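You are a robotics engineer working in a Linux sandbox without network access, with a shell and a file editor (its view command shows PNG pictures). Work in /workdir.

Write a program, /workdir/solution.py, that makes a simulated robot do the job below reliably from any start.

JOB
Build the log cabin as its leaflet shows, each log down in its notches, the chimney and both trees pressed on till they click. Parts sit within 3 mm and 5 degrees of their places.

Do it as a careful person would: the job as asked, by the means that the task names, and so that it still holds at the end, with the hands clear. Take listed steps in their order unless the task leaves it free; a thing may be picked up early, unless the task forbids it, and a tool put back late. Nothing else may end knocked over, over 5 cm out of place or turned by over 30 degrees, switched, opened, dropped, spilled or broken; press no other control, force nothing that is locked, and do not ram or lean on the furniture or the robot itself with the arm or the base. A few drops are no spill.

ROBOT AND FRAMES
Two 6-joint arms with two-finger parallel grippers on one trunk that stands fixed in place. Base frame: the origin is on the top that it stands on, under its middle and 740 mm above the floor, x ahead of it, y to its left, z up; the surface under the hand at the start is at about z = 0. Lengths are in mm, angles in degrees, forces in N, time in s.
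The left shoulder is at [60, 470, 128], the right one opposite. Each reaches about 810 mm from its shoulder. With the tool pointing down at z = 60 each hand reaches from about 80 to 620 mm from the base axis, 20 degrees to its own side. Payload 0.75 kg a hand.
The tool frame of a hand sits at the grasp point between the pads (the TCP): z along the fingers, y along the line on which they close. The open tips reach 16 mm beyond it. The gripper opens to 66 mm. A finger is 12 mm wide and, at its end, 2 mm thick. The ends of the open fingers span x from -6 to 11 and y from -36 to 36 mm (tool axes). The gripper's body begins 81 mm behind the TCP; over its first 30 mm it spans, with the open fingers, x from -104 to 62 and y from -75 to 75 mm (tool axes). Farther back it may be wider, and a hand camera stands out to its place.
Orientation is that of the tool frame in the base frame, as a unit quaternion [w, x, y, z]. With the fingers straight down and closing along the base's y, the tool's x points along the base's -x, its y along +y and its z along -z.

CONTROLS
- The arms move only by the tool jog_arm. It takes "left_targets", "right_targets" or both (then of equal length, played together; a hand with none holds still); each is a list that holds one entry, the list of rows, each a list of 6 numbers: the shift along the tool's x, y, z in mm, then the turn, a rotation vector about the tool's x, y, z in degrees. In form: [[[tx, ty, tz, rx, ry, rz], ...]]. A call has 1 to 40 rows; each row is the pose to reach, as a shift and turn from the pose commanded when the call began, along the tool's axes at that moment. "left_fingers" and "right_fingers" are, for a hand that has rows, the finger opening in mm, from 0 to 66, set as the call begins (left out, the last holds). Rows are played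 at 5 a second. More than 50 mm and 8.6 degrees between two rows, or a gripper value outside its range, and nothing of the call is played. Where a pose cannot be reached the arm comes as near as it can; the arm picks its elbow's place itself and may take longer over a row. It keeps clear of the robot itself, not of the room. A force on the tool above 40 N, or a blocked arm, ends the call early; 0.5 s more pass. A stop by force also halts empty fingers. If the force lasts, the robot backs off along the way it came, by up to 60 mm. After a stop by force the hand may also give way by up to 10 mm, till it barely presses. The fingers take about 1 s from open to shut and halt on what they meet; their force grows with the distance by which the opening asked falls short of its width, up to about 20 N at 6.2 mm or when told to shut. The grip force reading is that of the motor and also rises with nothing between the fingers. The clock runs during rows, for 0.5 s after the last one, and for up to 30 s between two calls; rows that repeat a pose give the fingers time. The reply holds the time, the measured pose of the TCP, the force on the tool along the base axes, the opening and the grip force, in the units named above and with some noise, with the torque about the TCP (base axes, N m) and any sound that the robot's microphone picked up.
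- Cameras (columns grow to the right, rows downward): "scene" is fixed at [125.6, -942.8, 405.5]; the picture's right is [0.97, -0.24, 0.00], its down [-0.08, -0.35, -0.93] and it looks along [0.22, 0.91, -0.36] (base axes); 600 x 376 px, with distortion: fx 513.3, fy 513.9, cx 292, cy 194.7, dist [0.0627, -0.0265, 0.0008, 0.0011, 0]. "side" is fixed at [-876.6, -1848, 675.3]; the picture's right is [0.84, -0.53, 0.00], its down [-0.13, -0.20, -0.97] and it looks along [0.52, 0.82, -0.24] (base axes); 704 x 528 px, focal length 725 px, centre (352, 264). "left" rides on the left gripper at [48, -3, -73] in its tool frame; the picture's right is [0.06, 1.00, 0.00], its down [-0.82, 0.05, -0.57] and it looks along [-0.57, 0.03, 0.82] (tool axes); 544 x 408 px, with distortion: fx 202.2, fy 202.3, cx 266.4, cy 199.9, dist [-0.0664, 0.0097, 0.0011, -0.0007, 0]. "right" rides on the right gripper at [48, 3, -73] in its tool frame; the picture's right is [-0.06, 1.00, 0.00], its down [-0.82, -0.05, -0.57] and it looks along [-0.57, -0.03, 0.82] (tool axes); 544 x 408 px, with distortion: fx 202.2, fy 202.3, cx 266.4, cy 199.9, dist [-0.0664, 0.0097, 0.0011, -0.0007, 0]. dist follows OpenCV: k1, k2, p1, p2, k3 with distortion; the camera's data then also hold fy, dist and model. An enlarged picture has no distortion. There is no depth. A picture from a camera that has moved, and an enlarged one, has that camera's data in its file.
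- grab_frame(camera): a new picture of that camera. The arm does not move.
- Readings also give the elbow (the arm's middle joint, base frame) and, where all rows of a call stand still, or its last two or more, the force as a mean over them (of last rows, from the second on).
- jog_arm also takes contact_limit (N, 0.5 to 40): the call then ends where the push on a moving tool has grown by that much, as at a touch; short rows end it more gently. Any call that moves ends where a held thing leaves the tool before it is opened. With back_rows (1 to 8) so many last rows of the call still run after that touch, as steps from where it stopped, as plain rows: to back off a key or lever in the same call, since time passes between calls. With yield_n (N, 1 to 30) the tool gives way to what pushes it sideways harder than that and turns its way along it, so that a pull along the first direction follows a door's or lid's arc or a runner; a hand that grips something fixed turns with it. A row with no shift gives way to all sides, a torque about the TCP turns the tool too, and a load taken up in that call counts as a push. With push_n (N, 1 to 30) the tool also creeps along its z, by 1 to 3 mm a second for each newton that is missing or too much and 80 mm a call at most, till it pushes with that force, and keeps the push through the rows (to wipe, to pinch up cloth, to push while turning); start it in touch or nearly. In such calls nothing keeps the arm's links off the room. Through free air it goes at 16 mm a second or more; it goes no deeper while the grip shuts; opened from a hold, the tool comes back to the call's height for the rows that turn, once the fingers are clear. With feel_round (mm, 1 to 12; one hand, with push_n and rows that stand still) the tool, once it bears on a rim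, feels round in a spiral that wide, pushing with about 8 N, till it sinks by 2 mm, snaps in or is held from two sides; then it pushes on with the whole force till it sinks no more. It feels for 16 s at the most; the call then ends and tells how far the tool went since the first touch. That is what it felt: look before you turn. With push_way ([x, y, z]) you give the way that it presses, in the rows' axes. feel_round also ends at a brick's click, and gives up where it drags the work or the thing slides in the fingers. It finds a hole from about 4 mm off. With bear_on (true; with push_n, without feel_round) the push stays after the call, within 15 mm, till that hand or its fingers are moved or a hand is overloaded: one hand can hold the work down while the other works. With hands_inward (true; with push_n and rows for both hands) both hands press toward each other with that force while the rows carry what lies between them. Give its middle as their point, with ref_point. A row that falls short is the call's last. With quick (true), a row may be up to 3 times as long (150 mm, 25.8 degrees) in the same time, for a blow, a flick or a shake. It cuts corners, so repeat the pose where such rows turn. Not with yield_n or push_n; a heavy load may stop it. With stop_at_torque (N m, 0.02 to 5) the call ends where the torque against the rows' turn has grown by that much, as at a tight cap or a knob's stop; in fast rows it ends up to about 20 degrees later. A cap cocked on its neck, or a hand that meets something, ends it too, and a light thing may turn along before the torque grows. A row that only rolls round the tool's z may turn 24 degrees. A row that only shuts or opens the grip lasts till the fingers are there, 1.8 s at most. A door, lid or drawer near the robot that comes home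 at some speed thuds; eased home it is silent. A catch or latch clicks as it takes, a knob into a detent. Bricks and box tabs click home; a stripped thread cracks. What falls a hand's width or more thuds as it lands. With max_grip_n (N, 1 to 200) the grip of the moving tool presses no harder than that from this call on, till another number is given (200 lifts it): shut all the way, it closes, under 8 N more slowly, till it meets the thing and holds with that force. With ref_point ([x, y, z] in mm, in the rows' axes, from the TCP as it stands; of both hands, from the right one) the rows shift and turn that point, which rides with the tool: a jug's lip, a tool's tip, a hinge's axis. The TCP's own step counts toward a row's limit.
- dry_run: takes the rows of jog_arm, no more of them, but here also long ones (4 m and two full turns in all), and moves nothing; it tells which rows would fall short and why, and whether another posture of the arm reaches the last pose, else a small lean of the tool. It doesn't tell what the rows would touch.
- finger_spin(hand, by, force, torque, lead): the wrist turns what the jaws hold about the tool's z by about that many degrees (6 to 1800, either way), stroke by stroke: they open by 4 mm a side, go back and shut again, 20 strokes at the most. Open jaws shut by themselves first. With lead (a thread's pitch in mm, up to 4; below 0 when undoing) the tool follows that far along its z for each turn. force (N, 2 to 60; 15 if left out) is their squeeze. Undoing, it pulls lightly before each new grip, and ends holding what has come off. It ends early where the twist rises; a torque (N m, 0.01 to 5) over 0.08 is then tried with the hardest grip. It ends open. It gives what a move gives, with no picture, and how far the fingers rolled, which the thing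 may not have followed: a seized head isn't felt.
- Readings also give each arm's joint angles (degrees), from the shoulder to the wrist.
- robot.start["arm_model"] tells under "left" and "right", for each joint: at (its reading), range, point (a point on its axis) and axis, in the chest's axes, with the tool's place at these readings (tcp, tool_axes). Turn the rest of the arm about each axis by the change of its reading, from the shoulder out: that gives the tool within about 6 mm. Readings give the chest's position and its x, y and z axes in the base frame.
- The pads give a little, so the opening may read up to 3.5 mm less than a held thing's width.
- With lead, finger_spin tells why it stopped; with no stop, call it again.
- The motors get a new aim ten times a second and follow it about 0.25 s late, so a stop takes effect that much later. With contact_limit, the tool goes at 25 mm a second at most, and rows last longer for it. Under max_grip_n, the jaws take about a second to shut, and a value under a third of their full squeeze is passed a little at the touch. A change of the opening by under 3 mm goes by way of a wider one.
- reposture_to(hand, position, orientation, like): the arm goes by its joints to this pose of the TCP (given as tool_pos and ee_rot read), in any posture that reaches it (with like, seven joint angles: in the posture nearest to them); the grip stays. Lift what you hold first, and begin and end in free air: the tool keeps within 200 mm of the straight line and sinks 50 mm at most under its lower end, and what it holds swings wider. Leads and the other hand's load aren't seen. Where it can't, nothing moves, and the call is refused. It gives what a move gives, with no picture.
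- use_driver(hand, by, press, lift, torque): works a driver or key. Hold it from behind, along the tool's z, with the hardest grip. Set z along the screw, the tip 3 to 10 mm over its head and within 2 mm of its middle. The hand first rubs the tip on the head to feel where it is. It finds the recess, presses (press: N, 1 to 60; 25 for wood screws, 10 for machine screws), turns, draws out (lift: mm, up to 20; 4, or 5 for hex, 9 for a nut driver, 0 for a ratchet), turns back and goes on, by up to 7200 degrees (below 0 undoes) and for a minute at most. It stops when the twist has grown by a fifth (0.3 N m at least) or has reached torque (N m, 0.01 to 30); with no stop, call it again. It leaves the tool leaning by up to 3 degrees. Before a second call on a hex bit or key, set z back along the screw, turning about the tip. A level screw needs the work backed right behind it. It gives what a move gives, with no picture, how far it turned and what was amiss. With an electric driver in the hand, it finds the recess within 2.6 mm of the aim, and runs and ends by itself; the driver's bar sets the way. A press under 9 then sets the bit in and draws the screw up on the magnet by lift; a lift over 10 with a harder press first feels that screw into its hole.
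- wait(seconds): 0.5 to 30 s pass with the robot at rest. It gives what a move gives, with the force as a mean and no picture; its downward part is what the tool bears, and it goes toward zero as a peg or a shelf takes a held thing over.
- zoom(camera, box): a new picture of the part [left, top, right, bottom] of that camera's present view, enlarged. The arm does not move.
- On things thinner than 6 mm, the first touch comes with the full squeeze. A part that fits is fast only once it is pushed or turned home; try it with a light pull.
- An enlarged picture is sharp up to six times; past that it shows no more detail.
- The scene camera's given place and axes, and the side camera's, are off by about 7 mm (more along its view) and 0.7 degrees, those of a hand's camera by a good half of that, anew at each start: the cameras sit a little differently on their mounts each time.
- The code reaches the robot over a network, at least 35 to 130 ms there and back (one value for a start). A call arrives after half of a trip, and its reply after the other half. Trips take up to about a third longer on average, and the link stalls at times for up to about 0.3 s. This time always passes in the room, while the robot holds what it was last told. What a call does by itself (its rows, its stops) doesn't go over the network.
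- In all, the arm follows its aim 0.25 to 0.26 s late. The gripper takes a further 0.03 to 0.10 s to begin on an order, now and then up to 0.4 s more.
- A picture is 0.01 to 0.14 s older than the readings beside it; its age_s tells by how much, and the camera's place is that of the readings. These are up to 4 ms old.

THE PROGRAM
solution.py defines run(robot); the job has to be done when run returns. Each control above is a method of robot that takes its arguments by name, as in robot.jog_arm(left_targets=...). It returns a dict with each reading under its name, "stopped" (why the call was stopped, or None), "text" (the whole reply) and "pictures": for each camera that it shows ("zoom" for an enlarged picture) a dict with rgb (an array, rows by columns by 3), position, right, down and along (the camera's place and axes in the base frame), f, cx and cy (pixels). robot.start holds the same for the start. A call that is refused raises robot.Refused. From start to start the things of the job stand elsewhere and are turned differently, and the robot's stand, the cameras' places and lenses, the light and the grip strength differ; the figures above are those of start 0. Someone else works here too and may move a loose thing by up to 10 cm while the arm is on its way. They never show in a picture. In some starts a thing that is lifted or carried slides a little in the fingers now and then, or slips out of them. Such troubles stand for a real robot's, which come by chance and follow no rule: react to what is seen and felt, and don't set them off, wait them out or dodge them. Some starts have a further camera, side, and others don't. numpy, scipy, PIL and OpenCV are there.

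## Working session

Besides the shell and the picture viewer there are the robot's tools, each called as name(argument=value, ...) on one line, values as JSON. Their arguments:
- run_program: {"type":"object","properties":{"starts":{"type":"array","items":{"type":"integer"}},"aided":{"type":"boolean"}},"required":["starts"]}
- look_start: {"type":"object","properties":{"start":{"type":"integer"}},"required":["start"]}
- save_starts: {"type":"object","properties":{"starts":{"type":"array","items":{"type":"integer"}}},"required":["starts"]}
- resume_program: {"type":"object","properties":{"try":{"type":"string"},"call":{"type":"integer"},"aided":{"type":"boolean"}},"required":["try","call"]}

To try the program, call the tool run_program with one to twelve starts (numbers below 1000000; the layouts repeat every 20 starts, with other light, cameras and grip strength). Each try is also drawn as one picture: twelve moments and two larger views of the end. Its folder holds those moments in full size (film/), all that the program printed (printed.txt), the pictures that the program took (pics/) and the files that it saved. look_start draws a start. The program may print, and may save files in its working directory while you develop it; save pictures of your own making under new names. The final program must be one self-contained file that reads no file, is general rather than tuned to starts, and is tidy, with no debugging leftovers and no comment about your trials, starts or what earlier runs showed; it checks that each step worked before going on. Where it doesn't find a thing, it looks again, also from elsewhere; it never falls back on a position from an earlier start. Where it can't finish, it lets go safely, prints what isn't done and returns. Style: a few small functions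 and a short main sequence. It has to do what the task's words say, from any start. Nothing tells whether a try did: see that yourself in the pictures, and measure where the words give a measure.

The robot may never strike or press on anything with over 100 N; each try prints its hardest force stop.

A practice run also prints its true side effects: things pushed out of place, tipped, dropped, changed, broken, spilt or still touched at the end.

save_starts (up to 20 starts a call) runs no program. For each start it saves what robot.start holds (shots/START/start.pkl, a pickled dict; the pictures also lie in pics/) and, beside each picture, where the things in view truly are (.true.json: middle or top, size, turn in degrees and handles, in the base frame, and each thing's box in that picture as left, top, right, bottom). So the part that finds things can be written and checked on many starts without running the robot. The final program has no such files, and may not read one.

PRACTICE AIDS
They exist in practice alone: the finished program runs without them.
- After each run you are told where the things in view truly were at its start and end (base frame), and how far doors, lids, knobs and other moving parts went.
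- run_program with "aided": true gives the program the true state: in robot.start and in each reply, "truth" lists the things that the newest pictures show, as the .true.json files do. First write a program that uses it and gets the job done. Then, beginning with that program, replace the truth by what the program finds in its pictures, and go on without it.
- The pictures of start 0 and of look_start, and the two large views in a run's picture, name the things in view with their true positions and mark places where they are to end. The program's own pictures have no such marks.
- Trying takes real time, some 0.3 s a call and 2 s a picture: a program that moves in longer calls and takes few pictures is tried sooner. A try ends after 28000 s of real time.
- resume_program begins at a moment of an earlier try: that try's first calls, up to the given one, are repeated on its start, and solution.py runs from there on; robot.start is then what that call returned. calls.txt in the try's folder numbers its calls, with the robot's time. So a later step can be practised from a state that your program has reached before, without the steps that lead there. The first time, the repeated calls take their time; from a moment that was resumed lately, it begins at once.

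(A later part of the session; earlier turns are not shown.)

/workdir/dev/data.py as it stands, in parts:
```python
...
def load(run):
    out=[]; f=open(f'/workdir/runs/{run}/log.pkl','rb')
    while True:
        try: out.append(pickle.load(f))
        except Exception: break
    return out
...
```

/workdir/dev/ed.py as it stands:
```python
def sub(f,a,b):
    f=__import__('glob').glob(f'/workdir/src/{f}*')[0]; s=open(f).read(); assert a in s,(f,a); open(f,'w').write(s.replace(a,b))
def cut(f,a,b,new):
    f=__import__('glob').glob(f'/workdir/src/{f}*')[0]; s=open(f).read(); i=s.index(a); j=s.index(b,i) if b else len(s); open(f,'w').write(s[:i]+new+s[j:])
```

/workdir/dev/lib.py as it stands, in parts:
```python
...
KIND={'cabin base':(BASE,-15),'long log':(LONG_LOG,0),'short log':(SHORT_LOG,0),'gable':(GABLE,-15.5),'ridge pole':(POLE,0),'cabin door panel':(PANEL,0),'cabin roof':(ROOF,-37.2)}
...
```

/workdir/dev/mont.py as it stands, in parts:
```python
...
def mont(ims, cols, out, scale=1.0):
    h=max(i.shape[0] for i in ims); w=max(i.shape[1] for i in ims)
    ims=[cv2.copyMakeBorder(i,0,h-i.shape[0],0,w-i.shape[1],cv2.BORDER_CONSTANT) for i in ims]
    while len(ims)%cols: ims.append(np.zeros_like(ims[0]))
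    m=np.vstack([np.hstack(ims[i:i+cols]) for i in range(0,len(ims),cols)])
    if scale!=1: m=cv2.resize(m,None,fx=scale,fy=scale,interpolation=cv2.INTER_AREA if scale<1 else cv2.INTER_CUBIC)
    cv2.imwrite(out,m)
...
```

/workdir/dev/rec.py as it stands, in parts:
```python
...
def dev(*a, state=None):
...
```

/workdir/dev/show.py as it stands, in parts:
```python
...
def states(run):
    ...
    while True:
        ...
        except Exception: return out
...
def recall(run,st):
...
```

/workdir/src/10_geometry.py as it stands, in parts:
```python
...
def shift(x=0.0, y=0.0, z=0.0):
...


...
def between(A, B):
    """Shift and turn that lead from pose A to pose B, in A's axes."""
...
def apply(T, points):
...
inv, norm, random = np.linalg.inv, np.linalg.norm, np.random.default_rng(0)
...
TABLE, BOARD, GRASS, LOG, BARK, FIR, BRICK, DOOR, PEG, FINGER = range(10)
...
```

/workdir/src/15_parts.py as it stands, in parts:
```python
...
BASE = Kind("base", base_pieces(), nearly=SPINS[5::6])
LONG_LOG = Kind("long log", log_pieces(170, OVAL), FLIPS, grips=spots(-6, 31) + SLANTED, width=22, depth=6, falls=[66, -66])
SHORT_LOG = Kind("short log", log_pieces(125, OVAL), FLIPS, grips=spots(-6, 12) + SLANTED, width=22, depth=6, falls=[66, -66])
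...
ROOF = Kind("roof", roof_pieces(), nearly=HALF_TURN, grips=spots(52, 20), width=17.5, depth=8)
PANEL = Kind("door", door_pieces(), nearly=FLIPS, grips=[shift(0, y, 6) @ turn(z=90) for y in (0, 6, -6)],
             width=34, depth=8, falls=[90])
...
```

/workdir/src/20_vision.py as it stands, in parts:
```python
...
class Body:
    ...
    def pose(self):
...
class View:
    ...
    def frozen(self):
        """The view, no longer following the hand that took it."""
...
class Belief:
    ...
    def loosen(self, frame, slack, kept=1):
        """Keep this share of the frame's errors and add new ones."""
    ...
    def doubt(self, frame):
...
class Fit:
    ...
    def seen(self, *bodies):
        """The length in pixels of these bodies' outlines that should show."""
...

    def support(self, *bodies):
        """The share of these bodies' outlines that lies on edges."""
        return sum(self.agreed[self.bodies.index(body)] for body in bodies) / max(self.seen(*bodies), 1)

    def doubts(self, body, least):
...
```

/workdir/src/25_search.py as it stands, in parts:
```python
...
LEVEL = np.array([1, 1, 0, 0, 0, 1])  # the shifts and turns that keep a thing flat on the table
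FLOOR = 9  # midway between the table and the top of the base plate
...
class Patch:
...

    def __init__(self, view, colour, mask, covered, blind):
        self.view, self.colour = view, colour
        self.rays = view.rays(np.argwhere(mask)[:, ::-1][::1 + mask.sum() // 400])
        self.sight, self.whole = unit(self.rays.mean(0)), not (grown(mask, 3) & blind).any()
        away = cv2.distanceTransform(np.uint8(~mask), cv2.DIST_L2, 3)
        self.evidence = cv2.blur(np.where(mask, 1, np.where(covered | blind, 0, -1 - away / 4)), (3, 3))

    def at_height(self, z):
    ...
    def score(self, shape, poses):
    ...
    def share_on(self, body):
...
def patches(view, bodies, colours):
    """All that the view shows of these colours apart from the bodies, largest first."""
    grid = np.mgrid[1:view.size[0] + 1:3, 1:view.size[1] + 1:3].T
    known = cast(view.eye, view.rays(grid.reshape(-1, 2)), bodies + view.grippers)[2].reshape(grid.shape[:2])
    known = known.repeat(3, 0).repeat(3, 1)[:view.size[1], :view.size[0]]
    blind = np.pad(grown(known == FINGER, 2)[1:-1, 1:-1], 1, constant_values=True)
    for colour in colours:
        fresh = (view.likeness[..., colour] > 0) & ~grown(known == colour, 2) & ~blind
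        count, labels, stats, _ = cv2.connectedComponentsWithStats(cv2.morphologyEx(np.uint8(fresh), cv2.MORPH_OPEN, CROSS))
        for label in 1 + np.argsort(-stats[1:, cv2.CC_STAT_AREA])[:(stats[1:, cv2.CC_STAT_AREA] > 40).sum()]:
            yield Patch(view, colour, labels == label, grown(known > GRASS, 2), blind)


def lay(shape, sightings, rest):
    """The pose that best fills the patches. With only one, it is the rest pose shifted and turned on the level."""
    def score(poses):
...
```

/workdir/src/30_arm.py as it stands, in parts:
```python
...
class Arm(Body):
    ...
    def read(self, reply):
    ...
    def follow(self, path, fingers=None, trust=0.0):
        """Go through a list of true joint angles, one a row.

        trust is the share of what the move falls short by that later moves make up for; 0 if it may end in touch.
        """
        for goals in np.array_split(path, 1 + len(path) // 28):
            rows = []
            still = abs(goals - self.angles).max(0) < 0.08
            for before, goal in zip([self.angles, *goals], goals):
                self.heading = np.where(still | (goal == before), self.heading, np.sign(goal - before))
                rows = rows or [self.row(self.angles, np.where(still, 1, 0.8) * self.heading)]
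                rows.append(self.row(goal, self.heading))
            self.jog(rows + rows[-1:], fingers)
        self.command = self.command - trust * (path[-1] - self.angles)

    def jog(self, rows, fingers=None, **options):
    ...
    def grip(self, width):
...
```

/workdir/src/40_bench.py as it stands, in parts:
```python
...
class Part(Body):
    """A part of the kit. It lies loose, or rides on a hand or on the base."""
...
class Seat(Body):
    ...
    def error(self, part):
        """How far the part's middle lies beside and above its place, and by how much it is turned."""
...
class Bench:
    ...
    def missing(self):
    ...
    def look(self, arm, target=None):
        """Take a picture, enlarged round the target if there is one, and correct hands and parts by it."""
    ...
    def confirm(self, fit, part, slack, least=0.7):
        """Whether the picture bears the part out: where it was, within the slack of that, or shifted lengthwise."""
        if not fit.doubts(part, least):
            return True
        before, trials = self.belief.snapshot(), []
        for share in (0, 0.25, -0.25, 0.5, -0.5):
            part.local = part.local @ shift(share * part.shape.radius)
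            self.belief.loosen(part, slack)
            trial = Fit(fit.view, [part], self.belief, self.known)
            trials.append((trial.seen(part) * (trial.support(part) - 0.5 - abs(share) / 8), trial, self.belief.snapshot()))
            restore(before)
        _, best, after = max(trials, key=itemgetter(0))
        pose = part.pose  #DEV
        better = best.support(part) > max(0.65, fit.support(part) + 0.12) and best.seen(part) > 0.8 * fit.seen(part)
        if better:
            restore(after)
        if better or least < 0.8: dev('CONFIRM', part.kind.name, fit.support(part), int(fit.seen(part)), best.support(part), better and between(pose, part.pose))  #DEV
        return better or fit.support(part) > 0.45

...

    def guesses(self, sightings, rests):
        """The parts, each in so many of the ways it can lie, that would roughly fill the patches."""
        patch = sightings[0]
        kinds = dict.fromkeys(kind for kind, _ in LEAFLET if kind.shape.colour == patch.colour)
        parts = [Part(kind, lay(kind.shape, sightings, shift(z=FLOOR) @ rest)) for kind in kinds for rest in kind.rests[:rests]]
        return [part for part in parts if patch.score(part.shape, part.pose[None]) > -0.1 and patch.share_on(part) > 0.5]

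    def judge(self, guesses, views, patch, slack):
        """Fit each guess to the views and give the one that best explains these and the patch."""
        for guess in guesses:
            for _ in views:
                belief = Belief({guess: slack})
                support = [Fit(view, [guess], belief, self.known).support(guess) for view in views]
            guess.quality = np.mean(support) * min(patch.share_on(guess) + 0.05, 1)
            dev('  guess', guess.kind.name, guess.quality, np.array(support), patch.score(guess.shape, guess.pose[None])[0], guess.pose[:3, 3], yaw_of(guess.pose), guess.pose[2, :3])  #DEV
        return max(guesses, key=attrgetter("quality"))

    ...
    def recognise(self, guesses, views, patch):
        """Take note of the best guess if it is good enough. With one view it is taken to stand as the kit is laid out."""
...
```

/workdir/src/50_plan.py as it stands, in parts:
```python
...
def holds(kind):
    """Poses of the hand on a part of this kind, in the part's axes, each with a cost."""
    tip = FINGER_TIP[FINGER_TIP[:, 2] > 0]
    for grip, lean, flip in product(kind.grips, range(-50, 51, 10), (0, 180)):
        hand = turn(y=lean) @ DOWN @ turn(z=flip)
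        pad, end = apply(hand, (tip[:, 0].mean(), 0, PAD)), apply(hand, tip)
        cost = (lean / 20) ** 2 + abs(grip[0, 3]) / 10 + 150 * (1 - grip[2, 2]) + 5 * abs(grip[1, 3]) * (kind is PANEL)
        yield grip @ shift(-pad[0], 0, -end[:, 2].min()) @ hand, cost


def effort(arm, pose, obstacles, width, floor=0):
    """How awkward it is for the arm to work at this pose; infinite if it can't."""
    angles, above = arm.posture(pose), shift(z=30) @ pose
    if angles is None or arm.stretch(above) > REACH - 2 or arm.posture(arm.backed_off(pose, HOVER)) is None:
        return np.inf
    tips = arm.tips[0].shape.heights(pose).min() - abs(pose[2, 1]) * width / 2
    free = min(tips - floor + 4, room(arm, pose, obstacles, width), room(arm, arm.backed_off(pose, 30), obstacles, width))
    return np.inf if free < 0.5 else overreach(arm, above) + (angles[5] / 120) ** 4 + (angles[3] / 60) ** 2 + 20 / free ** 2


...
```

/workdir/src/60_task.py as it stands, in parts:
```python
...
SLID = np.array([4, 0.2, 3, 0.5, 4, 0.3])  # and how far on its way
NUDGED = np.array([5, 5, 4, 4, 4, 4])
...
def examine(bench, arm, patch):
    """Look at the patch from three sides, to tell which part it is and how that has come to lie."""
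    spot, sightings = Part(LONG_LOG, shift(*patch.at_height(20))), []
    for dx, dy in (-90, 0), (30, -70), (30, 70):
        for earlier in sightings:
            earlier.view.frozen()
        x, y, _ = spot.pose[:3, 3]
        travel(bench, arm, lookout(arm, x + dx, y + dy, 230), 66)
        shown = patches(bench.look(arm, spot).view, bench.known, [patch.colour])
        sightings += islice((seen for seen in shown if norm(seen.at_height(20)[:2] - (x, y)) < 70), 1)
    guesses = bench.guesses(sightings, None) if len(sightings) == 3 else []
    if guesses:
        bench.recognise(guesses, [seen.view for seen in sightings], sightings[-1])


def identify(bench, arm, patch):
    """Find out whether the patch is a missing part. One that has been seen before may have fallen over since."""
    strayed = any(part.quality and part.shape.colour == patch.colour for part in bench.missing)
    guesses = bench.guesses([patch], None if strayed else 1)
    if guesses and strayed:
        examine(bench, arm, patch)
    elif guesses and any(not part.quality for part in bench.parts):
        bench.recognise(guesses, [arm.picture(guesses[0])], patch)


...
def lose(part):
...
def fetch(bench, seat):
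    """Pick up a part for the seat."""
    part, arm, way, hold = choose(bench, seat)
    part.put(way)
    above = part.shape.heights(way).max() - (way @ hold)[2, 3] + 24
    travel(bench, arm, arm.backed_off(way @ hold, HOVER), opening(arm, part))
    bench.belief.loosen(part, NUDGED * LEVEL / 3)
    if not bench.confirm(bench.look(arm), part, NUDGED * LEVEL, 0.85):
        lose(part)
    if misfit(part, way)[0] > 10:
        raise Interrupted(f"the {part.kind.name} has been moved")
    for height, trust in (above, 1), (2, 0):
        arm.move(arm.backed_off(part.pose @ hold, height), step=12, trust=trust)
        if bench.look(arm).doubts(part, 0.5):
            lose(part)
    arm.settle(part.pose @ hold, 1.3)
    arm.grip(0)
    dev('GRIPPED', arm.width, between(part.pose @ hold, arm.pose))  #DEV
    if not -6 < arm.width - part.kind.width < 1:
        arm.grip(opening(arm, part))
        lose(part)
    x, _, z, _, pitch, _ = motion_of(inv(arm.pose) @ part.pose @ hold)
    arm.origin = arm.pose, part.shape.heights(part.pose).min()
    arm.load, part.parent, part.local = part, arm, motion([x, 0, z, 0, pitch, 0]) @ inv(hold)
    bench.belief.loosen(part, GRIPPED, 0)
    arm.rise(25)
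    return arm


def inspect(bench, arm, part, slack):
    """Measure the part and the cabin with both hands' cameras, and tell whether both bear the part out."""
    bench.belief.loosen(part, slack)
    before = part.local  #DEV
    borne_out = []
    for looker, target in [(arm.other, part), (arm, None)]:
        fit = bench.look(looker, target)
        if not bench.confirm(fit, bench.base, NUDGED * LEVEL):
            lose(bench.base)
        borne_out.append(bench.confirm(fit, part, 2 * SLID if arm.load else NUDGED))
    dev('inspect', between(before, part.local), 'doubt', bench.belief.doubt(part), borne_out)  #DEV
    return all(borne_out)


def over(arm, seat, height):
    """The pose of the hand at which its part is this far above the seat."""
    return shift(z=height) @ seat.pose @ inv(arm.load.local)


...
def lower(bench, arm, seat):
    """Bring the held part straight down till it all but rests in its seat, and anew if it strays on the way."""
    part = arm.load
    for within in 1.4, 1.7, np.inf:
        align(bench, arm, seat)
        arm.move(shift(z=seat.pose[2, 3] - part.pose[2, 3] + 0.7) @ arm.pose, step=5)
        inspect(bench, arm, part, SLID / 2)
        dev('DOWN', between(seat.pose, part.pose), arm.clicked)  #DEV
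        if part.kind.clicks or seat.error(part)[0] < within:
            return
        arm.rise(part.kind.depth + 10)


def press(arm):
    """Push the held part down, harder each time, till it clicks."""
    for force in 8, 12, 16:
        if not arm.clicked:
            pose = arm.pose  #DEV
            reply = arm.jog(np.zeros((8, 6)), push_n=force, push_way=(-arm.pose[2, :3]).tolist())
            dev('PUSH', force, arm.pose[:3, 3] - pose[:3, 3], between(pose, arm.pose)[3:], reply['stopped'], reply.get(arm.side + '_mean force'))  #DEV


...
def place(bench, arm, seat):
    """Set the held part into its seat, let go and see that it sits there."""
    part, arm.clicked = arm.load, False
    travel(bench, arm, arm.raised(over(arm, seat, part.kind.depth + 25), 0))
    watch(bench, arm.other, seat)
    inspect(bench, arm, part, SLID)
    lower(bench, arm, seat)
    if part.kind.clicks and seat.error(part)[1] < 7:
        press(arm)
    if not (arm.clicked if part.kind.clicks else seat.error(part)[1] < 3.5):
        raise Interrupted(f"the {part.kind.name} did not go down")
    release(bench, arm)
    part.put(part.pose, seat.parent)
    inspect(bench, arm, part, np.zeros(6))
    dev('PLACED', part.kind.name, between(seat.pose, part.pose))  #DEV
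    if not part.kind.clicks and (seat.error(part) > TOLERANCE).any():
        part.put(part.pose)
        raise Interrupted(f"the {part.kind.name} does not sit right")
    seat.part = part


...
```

View /tmp/m.png

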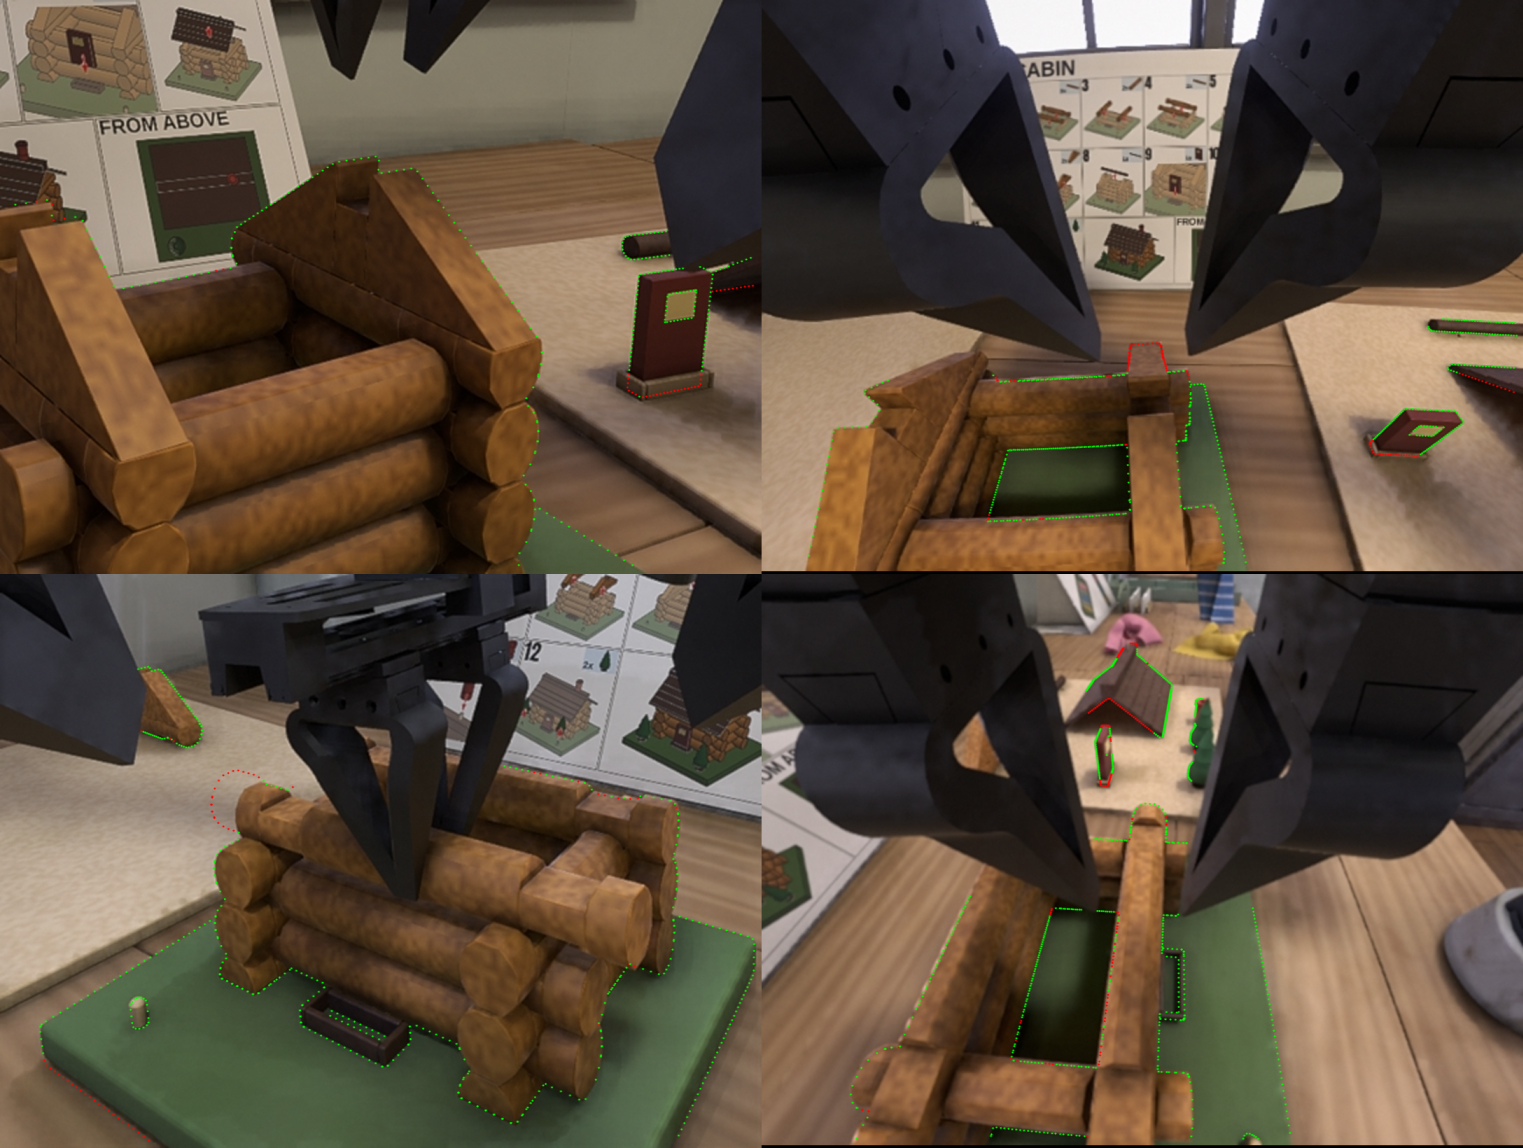

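```bash
cd /workdir; export OMP_NUM_THREADS=1; grep -h -B3 'inspect.*\[np.False' runs/018*/dev.txt | grep CONFIRM | awk '{print $4,$5}' | sed 's/ 0.*//' | sort | uniq -c;  grep -c 'inspect.*\[np.False' runs/018*/dev.txt | paste - - - - -; cat > /tmp/e.py <<'E'
exec(open('/workdir/dev/ed.py').read())
sub('30','''                rows = rows or [self.row(self.angles, np.where(still, 1, 0.8) * self.heading)]
                rows.append(self.row(goal, self.heading))
''','''                rows = rows or [self.row(self.angles, np.where(still, 1, 0.8) * self.heading)]
                row = self.row(goal, self.heading)
                too_far = norm((row - rows[-1])[:3]) > 48 or norm((row - rows[-1])[3:]) > 8.3
                rows += [(rows[-1] + row) / 2, row] if too_far else [row]
''')
sub('30','1 + len(path) // 28','1 + len(path) // 26')
sub('15','for y in (0, 6, -6)]','for y in (0, 4, -4)]')
sub('50',' + 5 * abs(grip[1, 3]) * (kind is PANEL)','')
sub('50','+ 20 / free ** 2','+ 60 / free ** 2')
sub('40',''' and best.seen(part) > 0.8 * fit.seen(part)''',''' and best.shown(part) > fit.shown(part) + 20''')
sub('40','trial.seen(part) * (trial.support(part) - 0.5 - abs(share) / 8)','trial.shown(part) - trial.seen(part) * (0.5 + abs(share) / 8)')
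sub('20','''    def support(self, *bodies):
        """The share of these bodies' outlines that lies on edges."""
        return sum(self.agreed[self.bodies.index(body)] for body in bodies) / max(self.seen(*bodies), 1)
''','''    def shown(self, *bodies):
        """How much of that lies on edges."""
        return sum(self.agreed[self.bodies.index(body)] for body in bodies)

    def support(self, *bodies):
        return self.shown(*bodies) / max(self.seen(*bodies), 1)
''')
cut('60','def inspect(','def over(','''def inspect(bench, arm, part, slack):
    """Measure the part and the cabin with both hands' cameras, and tell whether the watching one bears the part out."""
    bench.belief.loosen(part, slack)
    before = part.local  #DEV
    fit = bench.look(arm.other, part)
    if not bench.confirm(fit, bench.base, NUDGED * LEVEL):
        lose(bench.base)
    borne_out = bench.confirm(fit, part, 2 * SLID if arm.load else NUDGED)
    bench.look(arm)
    dev('inspect', between(before, part.local), 'doubt', bench.belief.doubt(part), borne_out)  #DEV
    return borne_out


''')
sub('60','seat.pose[2, 3] - part.pose[2, 3] + 0.7)','(4 if part.kind.clicks else 0.5) - seat.error(part)[1])')
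sub('60','for force in 8, 12, 16:','for force in 8, 11, 14:')
sub('60','''    if part.kind.clicks and seat.error(part)[1] < 7:
        press(arm)
    if not (arm.clicked if part.kind.clicks else seat.error(part)[1] < 3.5):
''','''    if part.kind.clicks and seat.error(part)[1] < 8:
        press(arm)
        inspect(bench, arm, part, SLID / 2)
    if seat.error(part)[1] > 3.5 and not (part.kind.clicks and arm.clicked):
''')
sub('60','''    if not -6 < arm.width - part.kind.width < 1:
''','''    span = min(np.ptp(part.shape.corners @ hold[:3, 1]), part.kind.width + 1.5)
    if not span - 7 < arm.width < span:
''')
E
python3 /tmp/e.py
cat > dev/exam.py <<'E'
# offline test of the three-view recognition: exam.py RUN...
exec(open('/workdir/dev/show.py').read().split("if __name__")[0])
def cases(run):
    L=load(run); S={s['views'][0][0]:s for s in states(run)[::-1]}; names=[x[0] for x in L]
    for i in range(len(L)-6):
        if names[i:i+6]==['jog_arm','zoom']*3 and all(i+k in S for k in (1,3,5)) and names[i-1]!='zoom' or names[i-2:i+6]==['jog_arm','zoom']*4 and names[i-6:i-2]==['jog_arm','zoom']*2 and names[i-7]!='zoom':
            views=[]
            for k in (1,3,5): b,v,_=recall(run,S[i+k]); views.append(v[0].frozen() if k<5 else v[0])
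            T=[t for t in L[i+4][2].get('truth') or [] if t['name'] in KIND and 'centre' in t and t['name']!='cabin base']
            T=[t for t in T if min([norm(apply(p.pose,(0,0,-KIND[t['name']][1]))-t['centre']) for p in b.known if p.kind is KIND[t['name']][0]]+[99])>10]
            for p in b.parts: p.quality=.9
            yield i+5,b,views,T
if __name__=='__main__' and sys.argv[0].endswith('exam.py'):
    ims=[]
    for run in [a for a in sys.argv[1:] if '_' in a]:
        for n,b,views,T in cases(run):
            print(run,n,'missing',[p.kind.name for p in b.missing],[(t['name'],t['centre'],t['yaw'],t.get('tilt')) for t in T])
E
python3 dev/exam.py 018_start21 018_start23 018_start27 018_start31 | cut -c1-200 | head -20
```

```text
      8 chimney
      6 long log
runs/018_start0/dev.txt:0	runs/018_start2/dev.txt:5	runs/018_start21/dev.txt:0	runs/018_start23/dev.txt:0	runs/018_start27/dev.txt:0
runs/018_start28/dev.txt:0	runs/018_start29/dev.txt:0	runs/018_start30/dev.txt:0	runs/018_start31/dev.txt:0	runs/018_start34/dev.txt:4
018_start21 228 missing ['long log'] [('long log', [292.0, 137.0, 52.0], -89.0, 22)]
018_start21 234 missing ['long log'] [('long log', [292.0, 137.0, 52.0], -89.0, 22)]
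018_start21 248 missing ['long log'] [('long log', [292.0, 137.0, 52.0], -89.0, 22)]
018_start21 254 missing ['long log'] [('long log', [292.0, 137.0, 52.0], -89.0, 22)]
018_start21 262 missing ['long log'] [('long log', [292.0, 137.0, 52.0], -89.0, 22)]
018_start21 268 missing ['long log'] [('long log', [292.0, 137.0, 52.0], -89.0, 22)]
018_start21 278 missing ['long log'] [('long log', [292.0, 137.0, 52.0], -89.0, 22)]
018_start21 376 missing ['long log'] [('long log', [284.0, 138.0, 49.0], -93.0, 44)]
018_start21 475 missing ['long log'] [('long log', [285.0, 140.0, 49.0], -93.0, 23)]
018_start21 481 missing ['long log'] [('long log', [285.0, 140.0, 49.0], -93.0, 23)]
018_start21 489 missing ['long log'] [('long log', [285.0, 140.0, 49.0], -93.0, 23)]
018_start23 425 missing ['gable'] [('gable', [445.0, -171.0, 19.0], -87.0, 93)]
018_start27 58 missing ['long log'] [('long log', [461.0, 303.0, 21.0], -93.0, 0)]
018_start31 202 missing ['long log'] [('long log', [501.0, 274.0, 21.0], -92.0, 0)]
018_start31 472 missing ['gable'] [('gable', [309.0, -22.0, 105.0], -174.0, 0)]
018_start31 481 missing ['gable'] [('gable', [309.0, -22.0, 105.0], -174.0, 0)]
018_start31 493 missing ['gable'] [('gable', [309.0, -22.0, 105.0], -174.0, 0)]
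018_start31 501 missing ['gable'] [('gable', [309.0, -22.0, 105.0], -174.0, 0)]
018_start31 507 missing ['gable'] [('gable', [309.0, -22.0, 105.0], -174.0, 0)]
018_start31 517 missing ['gable'] [('gable', [309.0, -22.0, 105.0], -174.0, 0)]
```

```bash
cd /workdir; export OMP_NUM_THREADS=1; cat > /tmp/a.py <<'E'
exec(open('/workdir/dev/exam.py').read().split("if __name__=='__main__' and sys.argv[0].endswith('exam")[0])
ims=[]
for run,ns in (('018_start21',(228,376)),('018_start31',(472,)),('018_start23',(425,))):
    for n,b,views,T in cases(run):
        if n in ns:
            for v in views:
                im=np.uint8(v.rgb[...,::-1]).copy()
                for i,p in enumerate(patches(v,b.known,[LOG])):
                    cs,_=cv2.findContours(np.uint8(p.evidence>0.3),cv2.RETR_LIST,cv2.CHAIN_APPROX_NONE); cv2.drawContours(im,cs,-1,(0,255,0) if i==0 else (255,255,0),1)
                ims.append(im[::-1,::-1].copy())
        if n>=max(ns): break
mont(ims,3,'/tmp/m.png',1.0)
E
python3 /tmp/a.py
```

```text
(no output)
```

View /tmp/m.png

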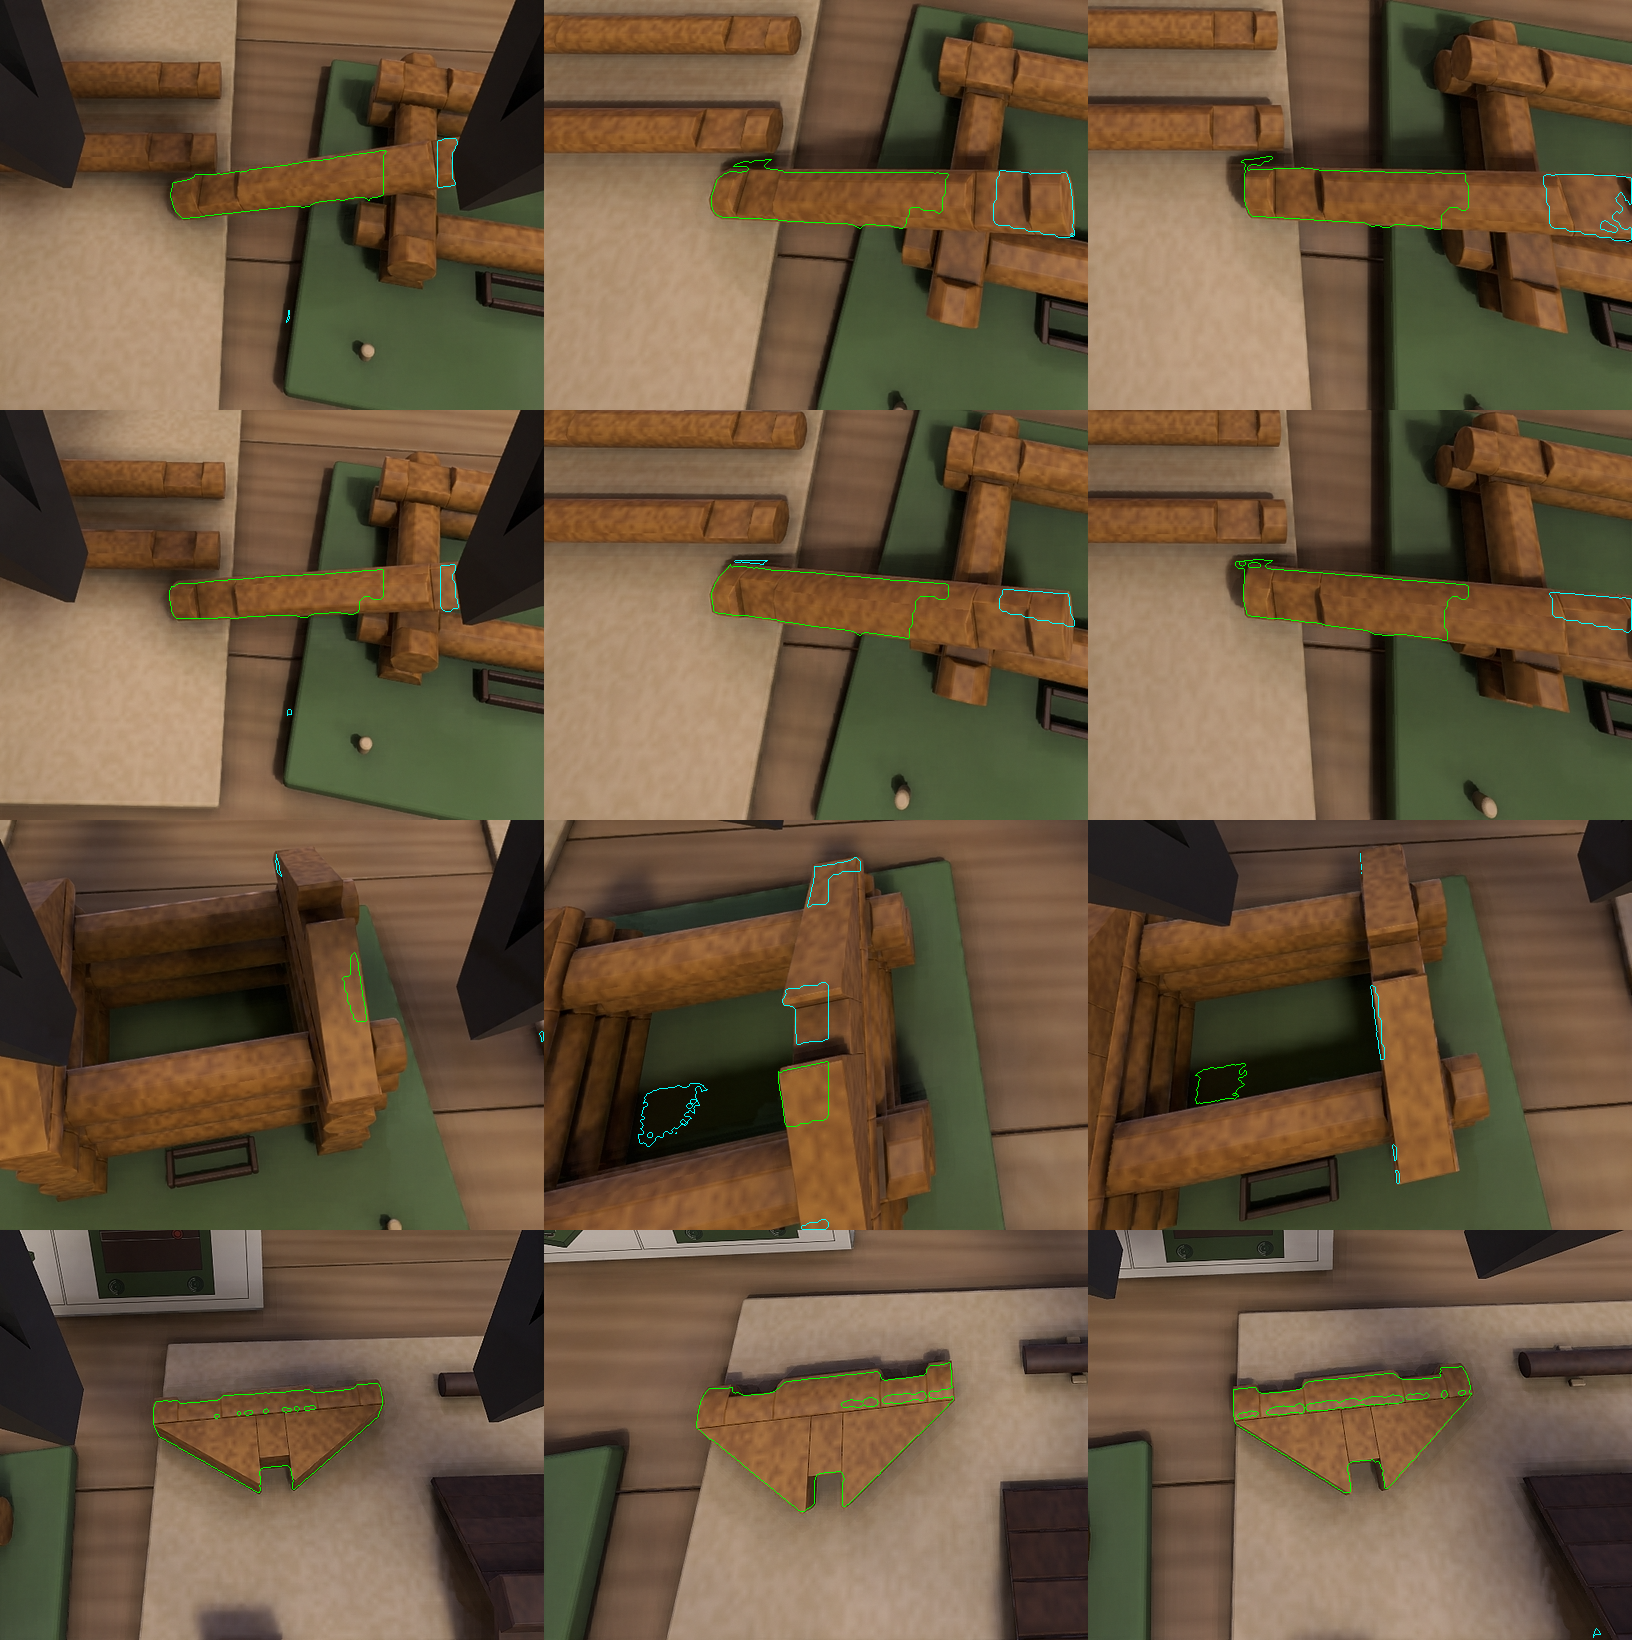

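```bash
cd /workdir; export OMP_NUM_THREADS=1; cat > /tmp/e.py <<'E'
exec(open('/workdir/dev/ed.py').read())
sub('25','def __init__(self, view, colour, mask, covered, blind):','def __init__(self, view, colour, mask, alike, covered, blind):')
sub('25','''np.where(mask, 1, np.where(covered | blind, 0, -1 - away / 4))''','''np.select([mask, alike, covered | blind], [1, 0.5, 0], -1 - away / 4)''')
sub('25','np.uint8(~mask)','np.uint8(~(mask | covered))')
sub('25','labels == label, grown','labels == label, fresh, grown')
sub('15','falls=[66, -66]','falls=ROLLS')
sub('15','OVAL = ','ROLLS = 30, 63, 90, 117, 150\nOVAL = ')
cut('40','    def guesses(','    def judge(','''    def guesses(self, sightings, fallen):
        """Parts that would roughly fill the patches: upright ones, or missing ones in all the ways they can fall."""
        patch = sightings[0]
        kinds = dict.fromkeys(part.kind for part in (self.missing if fallen else self.parts))
        parts = [Part(kind, lay(kind.shape, sightings, shift(z=FLOOR) @ rest)) for kind in kinds
                 for rest in kind.rests[:None if fallen else 1] if kind.shape.colour == patch.colour]
        return [part for part in parts if patch.score(part.shape, part.pose[None]) > -0.1 and patch.share_on(part) > 0.5]

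''')
sub('60','bench.guesses(sightings, None)','bench.guesses(sightings, True)')
sub('60','None if strayed else 1','strayed')
E
python3 /tmp/e.py; cat >> dev/exam.py <<'E'
            if not T or not b.missing: continue
            col=b.missing[0].shape.colour; xy=T[0]['centre'][:2]; t=time.time()
            sight=[p for v in views for p in islice((p for p in patches(v,b.known,[col]) if norm(p.at_height(20)[:2]-xy)<90),1)]
            g=b.guesses(sight,True) if len(sight)==3 else []
            if g: b.recognise(g,views,sight[-1])
            print('   time',round(time.time()-t))
E
python3 dev/exam.py 018_start21 018_start23 018_start27 | cut -c1-150
```

```text
018_start21 228 missing ['long log'] [('long log', [292.0, 137.0, 52.0], -89.0, 22)]
  guess long log 0.94 [.98 .93 .93] 0.51 [297 136 52.1] 90.42 [-.37 -.24 .90]
  guess long log 0.96 [.98 .95 .95] 0.48 [297 136 51.5] 90.52 [-.36 .05 .93]
  guess long log 0.93 [.93 .96 .93] 0.41 [297 136 51.5] 90.43 [-.37 .26 .89]
  guess long log 0.85 [.96 .80 .79] 0.31 [297 136 51.4] 90.24 [-.34 .69 -.63]
  guess long log 0.85 [.96 .80 .82] 0.30 [297 136 51.9] 90.09 [-.37 .67 -.65]
  guess long log 0.87 [.97 .82 .84] 0.30 [297 136 52] 90.06 [-.37 .64 -.67]
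FOUND long log 0.96 [297 138 50.8] 90.26 [-.40 .05 .91]
   time 2
018_start21 234 missing ['long log'] [('long log', [292.0, 137.0, 52.0], -89.0, 22)]
  guess long log 0.86 [.91 .80 .87] 0.76 [297 154 44.8] -89.66 [.38 .17 .91]
  guess long log 0.83 [.91 .75 .85] 0.67 [297 146 47.8] -89.62 [.37 .22 .90]
  guess long log 0.53 [.73 .42 .44] 0.42 [299 185 29.3] 90.05 [-.36 .79 .49]
  guess long log 0.66 [.93 .60 .45] 0.50 [298 185 29.5] 90.16 [-.35 .79 -.51]
  guess long log 0.87 [.94 .83 .85] 0.72 [297 161 41.8] -89.66 [.36 .14 -.92]
  guess long log 0.93 [.98 .86 .94] 0.70 [297 179 34.6] -89.75 [.35 .14 -.93]
FOUND long log 0.93 [297 172 34.6] -88.97 [.39 .13 -.91]
   time 2
018_start21 248 missing ['long log'] [('long log', [292.0, 137.0, 52.0], -89.0, 22)]
  guess long log 0.91 [.97 .90 .85] 0.49 [297 136 51.8] 90.54 [-.36 .01 .93]
  guess long log 0.93 [.98 .89 .91] 0.38 [297 137 51.7] 90.56 [-.37 .14 .92]
  guess long log 0.32 [.84 .19 .07] -0.18 [300 149 41.9] 83.72 [-.53 .70 .49]
  guess long log 0.85 [.95 .83 .76] 0.40 [297 136 51.8] -89.98 [.35 .67 .66]
  guess long log 0.84 [.98 .80 .73] 0.24 [297 136 52] 89.99 [-.37 .65 -.66]
  guess long log 0.91 [.97 .91 .86] 0.56 [297 136 51.8] -89.43 [.36 .07 -.93]
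FOUND long log 0.93 [297 138 51.3] 90.36 [-.40 .14 .91]
   time 2
018_start21 254 missing ['long log'] [('long log', [292.0, 137.0, 52.0], -89.0, 22)]
  guess long log 0.85 [.90 .78 .86] 0.58 [297 144 48.6] -89.41 [.35 -.11 .93]
  guess long log 0.46 [.62 .34 .41] 0.31 [299 188 29.9] 90.54 [-.34 .82 .46]
  guess long log 0.61 [.85 .48 .51] 0.31 [299 136 48.7] 89.95 [-.37 .83 .42]
  guess long log 0.85 [.94 .88 .73] 0.63 [295 188 35] 92.15 [-.31 .81 -.50]
  guess long log 0.78 [1 .67 .67] 0.52 [298 167 38.3] 89.97 [-.36 .70 -.62]
  guess long log 0.93 [.99 .95 .85] 0.61 [297 176 36.8] -89.50 [.35 .15 -.92]
FOUND long log 0.93 [297 162 37.6] -88.59 [.38 .14 -.91]
   time 2
018_start21 262 missing ['long log'] [('long log', [292.0, 137.0, 52.0], -89.0, 22)]
  guess long log 0.93 [.97 .89 .93] 0.64 [297 136 51.6] -89.43 [.36 -.00 .93]
  guess long log 0.94 [.99 .90 .92] 0.50 [297 136 51.3] 90.61 [-.36 .12 .92]
  guess long log 0.86 [.97 .79 .83] 0.53 [297 136 51.9] -89.95 [.37 .66 .65]
  guess long log 0.88 [.98 .81 .84] 0.55 [297 136 51.9] -89.96 [.37 .66 .65]
  guess long log 0.27 [.86 .14 .02] 0.11 [302 152 36.1] -99.00 [.58 .64 -.51]
  guess long log 0.93 [.99 .89 .91] 0.59 [297 136 51.4] -89.40 [.36 .13 -.92]
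FOUND long log 0.94 [297 138 51.1] 90.39 [-.39 .12 .91]
   time 2
018_start21 268 missing ['long log'] [('long log', [292.0, 137.0, 52.0], -89.0, 22)]
  guess long log 0.90 [1 .83 .87] 0.63 [297 157 43.5] -89.81 [.40 .14 .91]
  guess long log 0.85 [.95 .84 .75] 0.53 [297 157 42] -90.22 [.39 .53 .75]
  guess long log 0.71 [.79 .71 .63] 0.49 [294 137 55.4] 93.25 [-.29 .89 .36]
  guess long log 0.60 [.95 .49 .35] 0.42 [299 136 50] -89.76 [.36 .92 .13]
  guess long log 0.60 [.95 .46 .38] 0.41 [299 136 50] -89.61 [.36 .93 .09]
  guess long log 0.90 [.93 .85 .91] 0.58 [297 136 51.2] 89.86 [-.38 .57 -.73]
FOUND long log 0.90 [297 157 45.4] -90.35 [.41 .14 .90]
   time 2
018_start21 278 missing ['long log'] [('long log', [292.0, 137.0, 52.0], -89.0, 22)]
  guess long log 0.71 [1 .50 .66] 0.68 [299 135 49.1] -90.01 [.38 -.70 .60]
  guess long log 0.13 [.25 .16 .19] 0.06 [286 120 66.6] 81.74 [.59 .53 .61]
  guess long log 0.62 [.85 .58 .83] -0.10 [297 105 64.9] -89.66 [.37 .82 .43]
  guess long log 0.83 [.94 .70 .85] 0.77 [298 144 46.2] -90.40 [.39 .83 .40]
  guess long log 0.71 [.76 .65 .79] 0.20 [297 124 56.3] -89.02 [.34 .13 -.93]
FOUND long log 0.83 [299 138 46.4] -88.41 [.33 .85 .41]
   time 2
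018_start21 376 missing ['long log'] [('long log', [284.0, 138.0, 49.0], -93.0, 44)]
  guess long log 0.91 [.98 .91 .85] 0.57 [289 138 48.9] 87.12 [-.33 -.50 .80]
  guess long log 0.91 [.98 .87 .88] 0.58 [289 138 49.6] 87.20 [-.33 .28 .90]
  guess long log 0.93 [.96 .92 .90] 0.62 [289 137 49.3] -92.81 [.33 .70 .64]
  guess long log 0.92 [.99 .89 .88] 0.58 [289 138 48.9] 87.18 [-.33 .25 .91]
  guess long log 0.36 [.80 .29 .13] 0.21 [292 148 40.3] -99.06 [.47 .66 -.58]
  guess long log 0.90 [.96 .89 .89] 0.64 [289 138 49.3] -92.79 [.33 .17 -.93]
FOUND long log 0.93 [289 139 48.4] -92.92 [.35 .68 .64]
   time 2
018_start21 475 missing ['long log'] [('long log', [285.0, 140.0, 49.0], -93.0, 23)]
  guess long log 0.91 [.99 .91 .88] 0.63 [290 139 49.8] -92.96 [.33 .20 .92]
  guess long log 0.91 [.98 .90 .89] 0.62 [290 139 49.8] -92.91 [.33 .34 .88]
  guess long log 0.91 [.98 .91 .88] 0.51 [290 139 49.9] 87.13 [-.32 .16 .93]
  guess long log 0.79 [.97 .76 .69] 0.47 [291 139 48.5] 86.66 [-.31 .73 -.61]
  guess long log 0.89 [.94 .93 .86] 0.55 [290 139 50] -92.93 [.34 .22 -.92]
  guess long log 0.91 [.99 .92 .88] 0.50 [290 139 49.8] 87.13 [-.32 .34 -.88]
FOUND long log 0.91 [290 141 48.8] 86.89 [-.36 .34 -.87]
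   time 2
018_start21 481 missing ['long log'] [('long log', [285.0, 140.0, 49.0], -93.0, 23)]
  guess long log 0.85 [.87 .83 .84] 0.62 [291 146 46.1] -92.80 [.32 -.08 .94]
  guess long log 0.87 [.90 .89 .83] 0.53 [291 160 41.5] 87.02 [-.33 .12 .94]
  guess long log 0.90 [.97 .95 .80] 0.64 [291 167 40] -91.66 [.29 .64 .71]
  guess long log 0.80 [.89 .66 .84] 0.46 [292 146 44.6] -93.42 [.31 .74 .60]
  guess long log 0.92 [.98 .92 .86] 0.42 [292 179 34.9] -93.04 [.33 .11 -.94]
  guess long log 0.91 [.99 .92 .83] 0.55 [292 166 39.3] 86.74 [-.34 .33 -.88]
FOUND long log 0.92 [292 180 34] -92.14 [.36 .12 -.92]
   time 2
018_start21 489 missing ['long log'] [('long log', [285.0, 140.0, 49.0], -93.0, 23)]
  guess long log 0.94 [.99 .93 .89] 0.61 [290 139 49.5] -92.91 [.33 .33 .89]
  guess long log 0.93 [.98 .93 .88] 0.61 [290 139 49.5] -92.90 [.33 .33 .89]
  guess long log 0.64 [.74 .65 .62] 0.31 [291 141 43.4] 86.62 [-.29 .95 .09]
  guess long log 0.85 [.99 .80 .77] 0.50 [290 140 49.3] 86.61 [-.33 .63 -.70]
  guess long log 0.87 [.99 .84 .78] 0.49 [290 140 49.3] 86.56 [-.33 .63 -.70]
  guess long log 0.85 [.99 .85 .72] 0.48 [290 139 48.4] 86.61 [-.32 .61 -.73]
FOUND long log 0.94 [290 141 48.5] -93.07 [.37 .32 .87]
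   time 2
018_start23 425 missing ['gable'] [('gable', [445.0, -171.0, 19.0], -87.0, 93)]
  guess gable 0.17 [.52 .11 .15] 0.13 [456 -181 3.49] -102.11 [.42 .44 .79]
  guess gable 0.97 [1 .94 .97] 0.69 [461 -178 19.2] -87.66 [.00 1 -.03]
FOUND gable 0.97 [460 -177 21.6] -87.61 [-.02 1 -.04]
   time 1
018_start27 58 missing ['long log'] [('long log', [461.0, 303.0, 21.0], -93.0, 0)]
  guess long log 1.00 [1 1 1] 0.99 [459 304 21.5] 86.69 [-.00 -.20 .98]
  guess long log 1.00 [1 1 1] 0.99 [459 304 21.2] 86.68 [-.00 -.15 .99]
  guess long log 0.76 [.99 .58 .72] 0.83 [459 304 20.7] 86.52 [.01 .79 -.61]
  guess long log 0.89 [1 .87 .81] 0.75 [459 304 20.4] -93.33 [.00 .67 .74]
  guess long log 0.98 [1 1 .95] 0.98 [459 304 21.1] -93.33 [.00 -.13 -.99]
  guess long log 1.00 [1 1 1] 0.98 [458 304 22.1] 86.69 [-.00 .17 -.98]
FOUND long log 1.00 [458 305 19.7] 86.65 [-.04 .19 -.98]
   time 2
```

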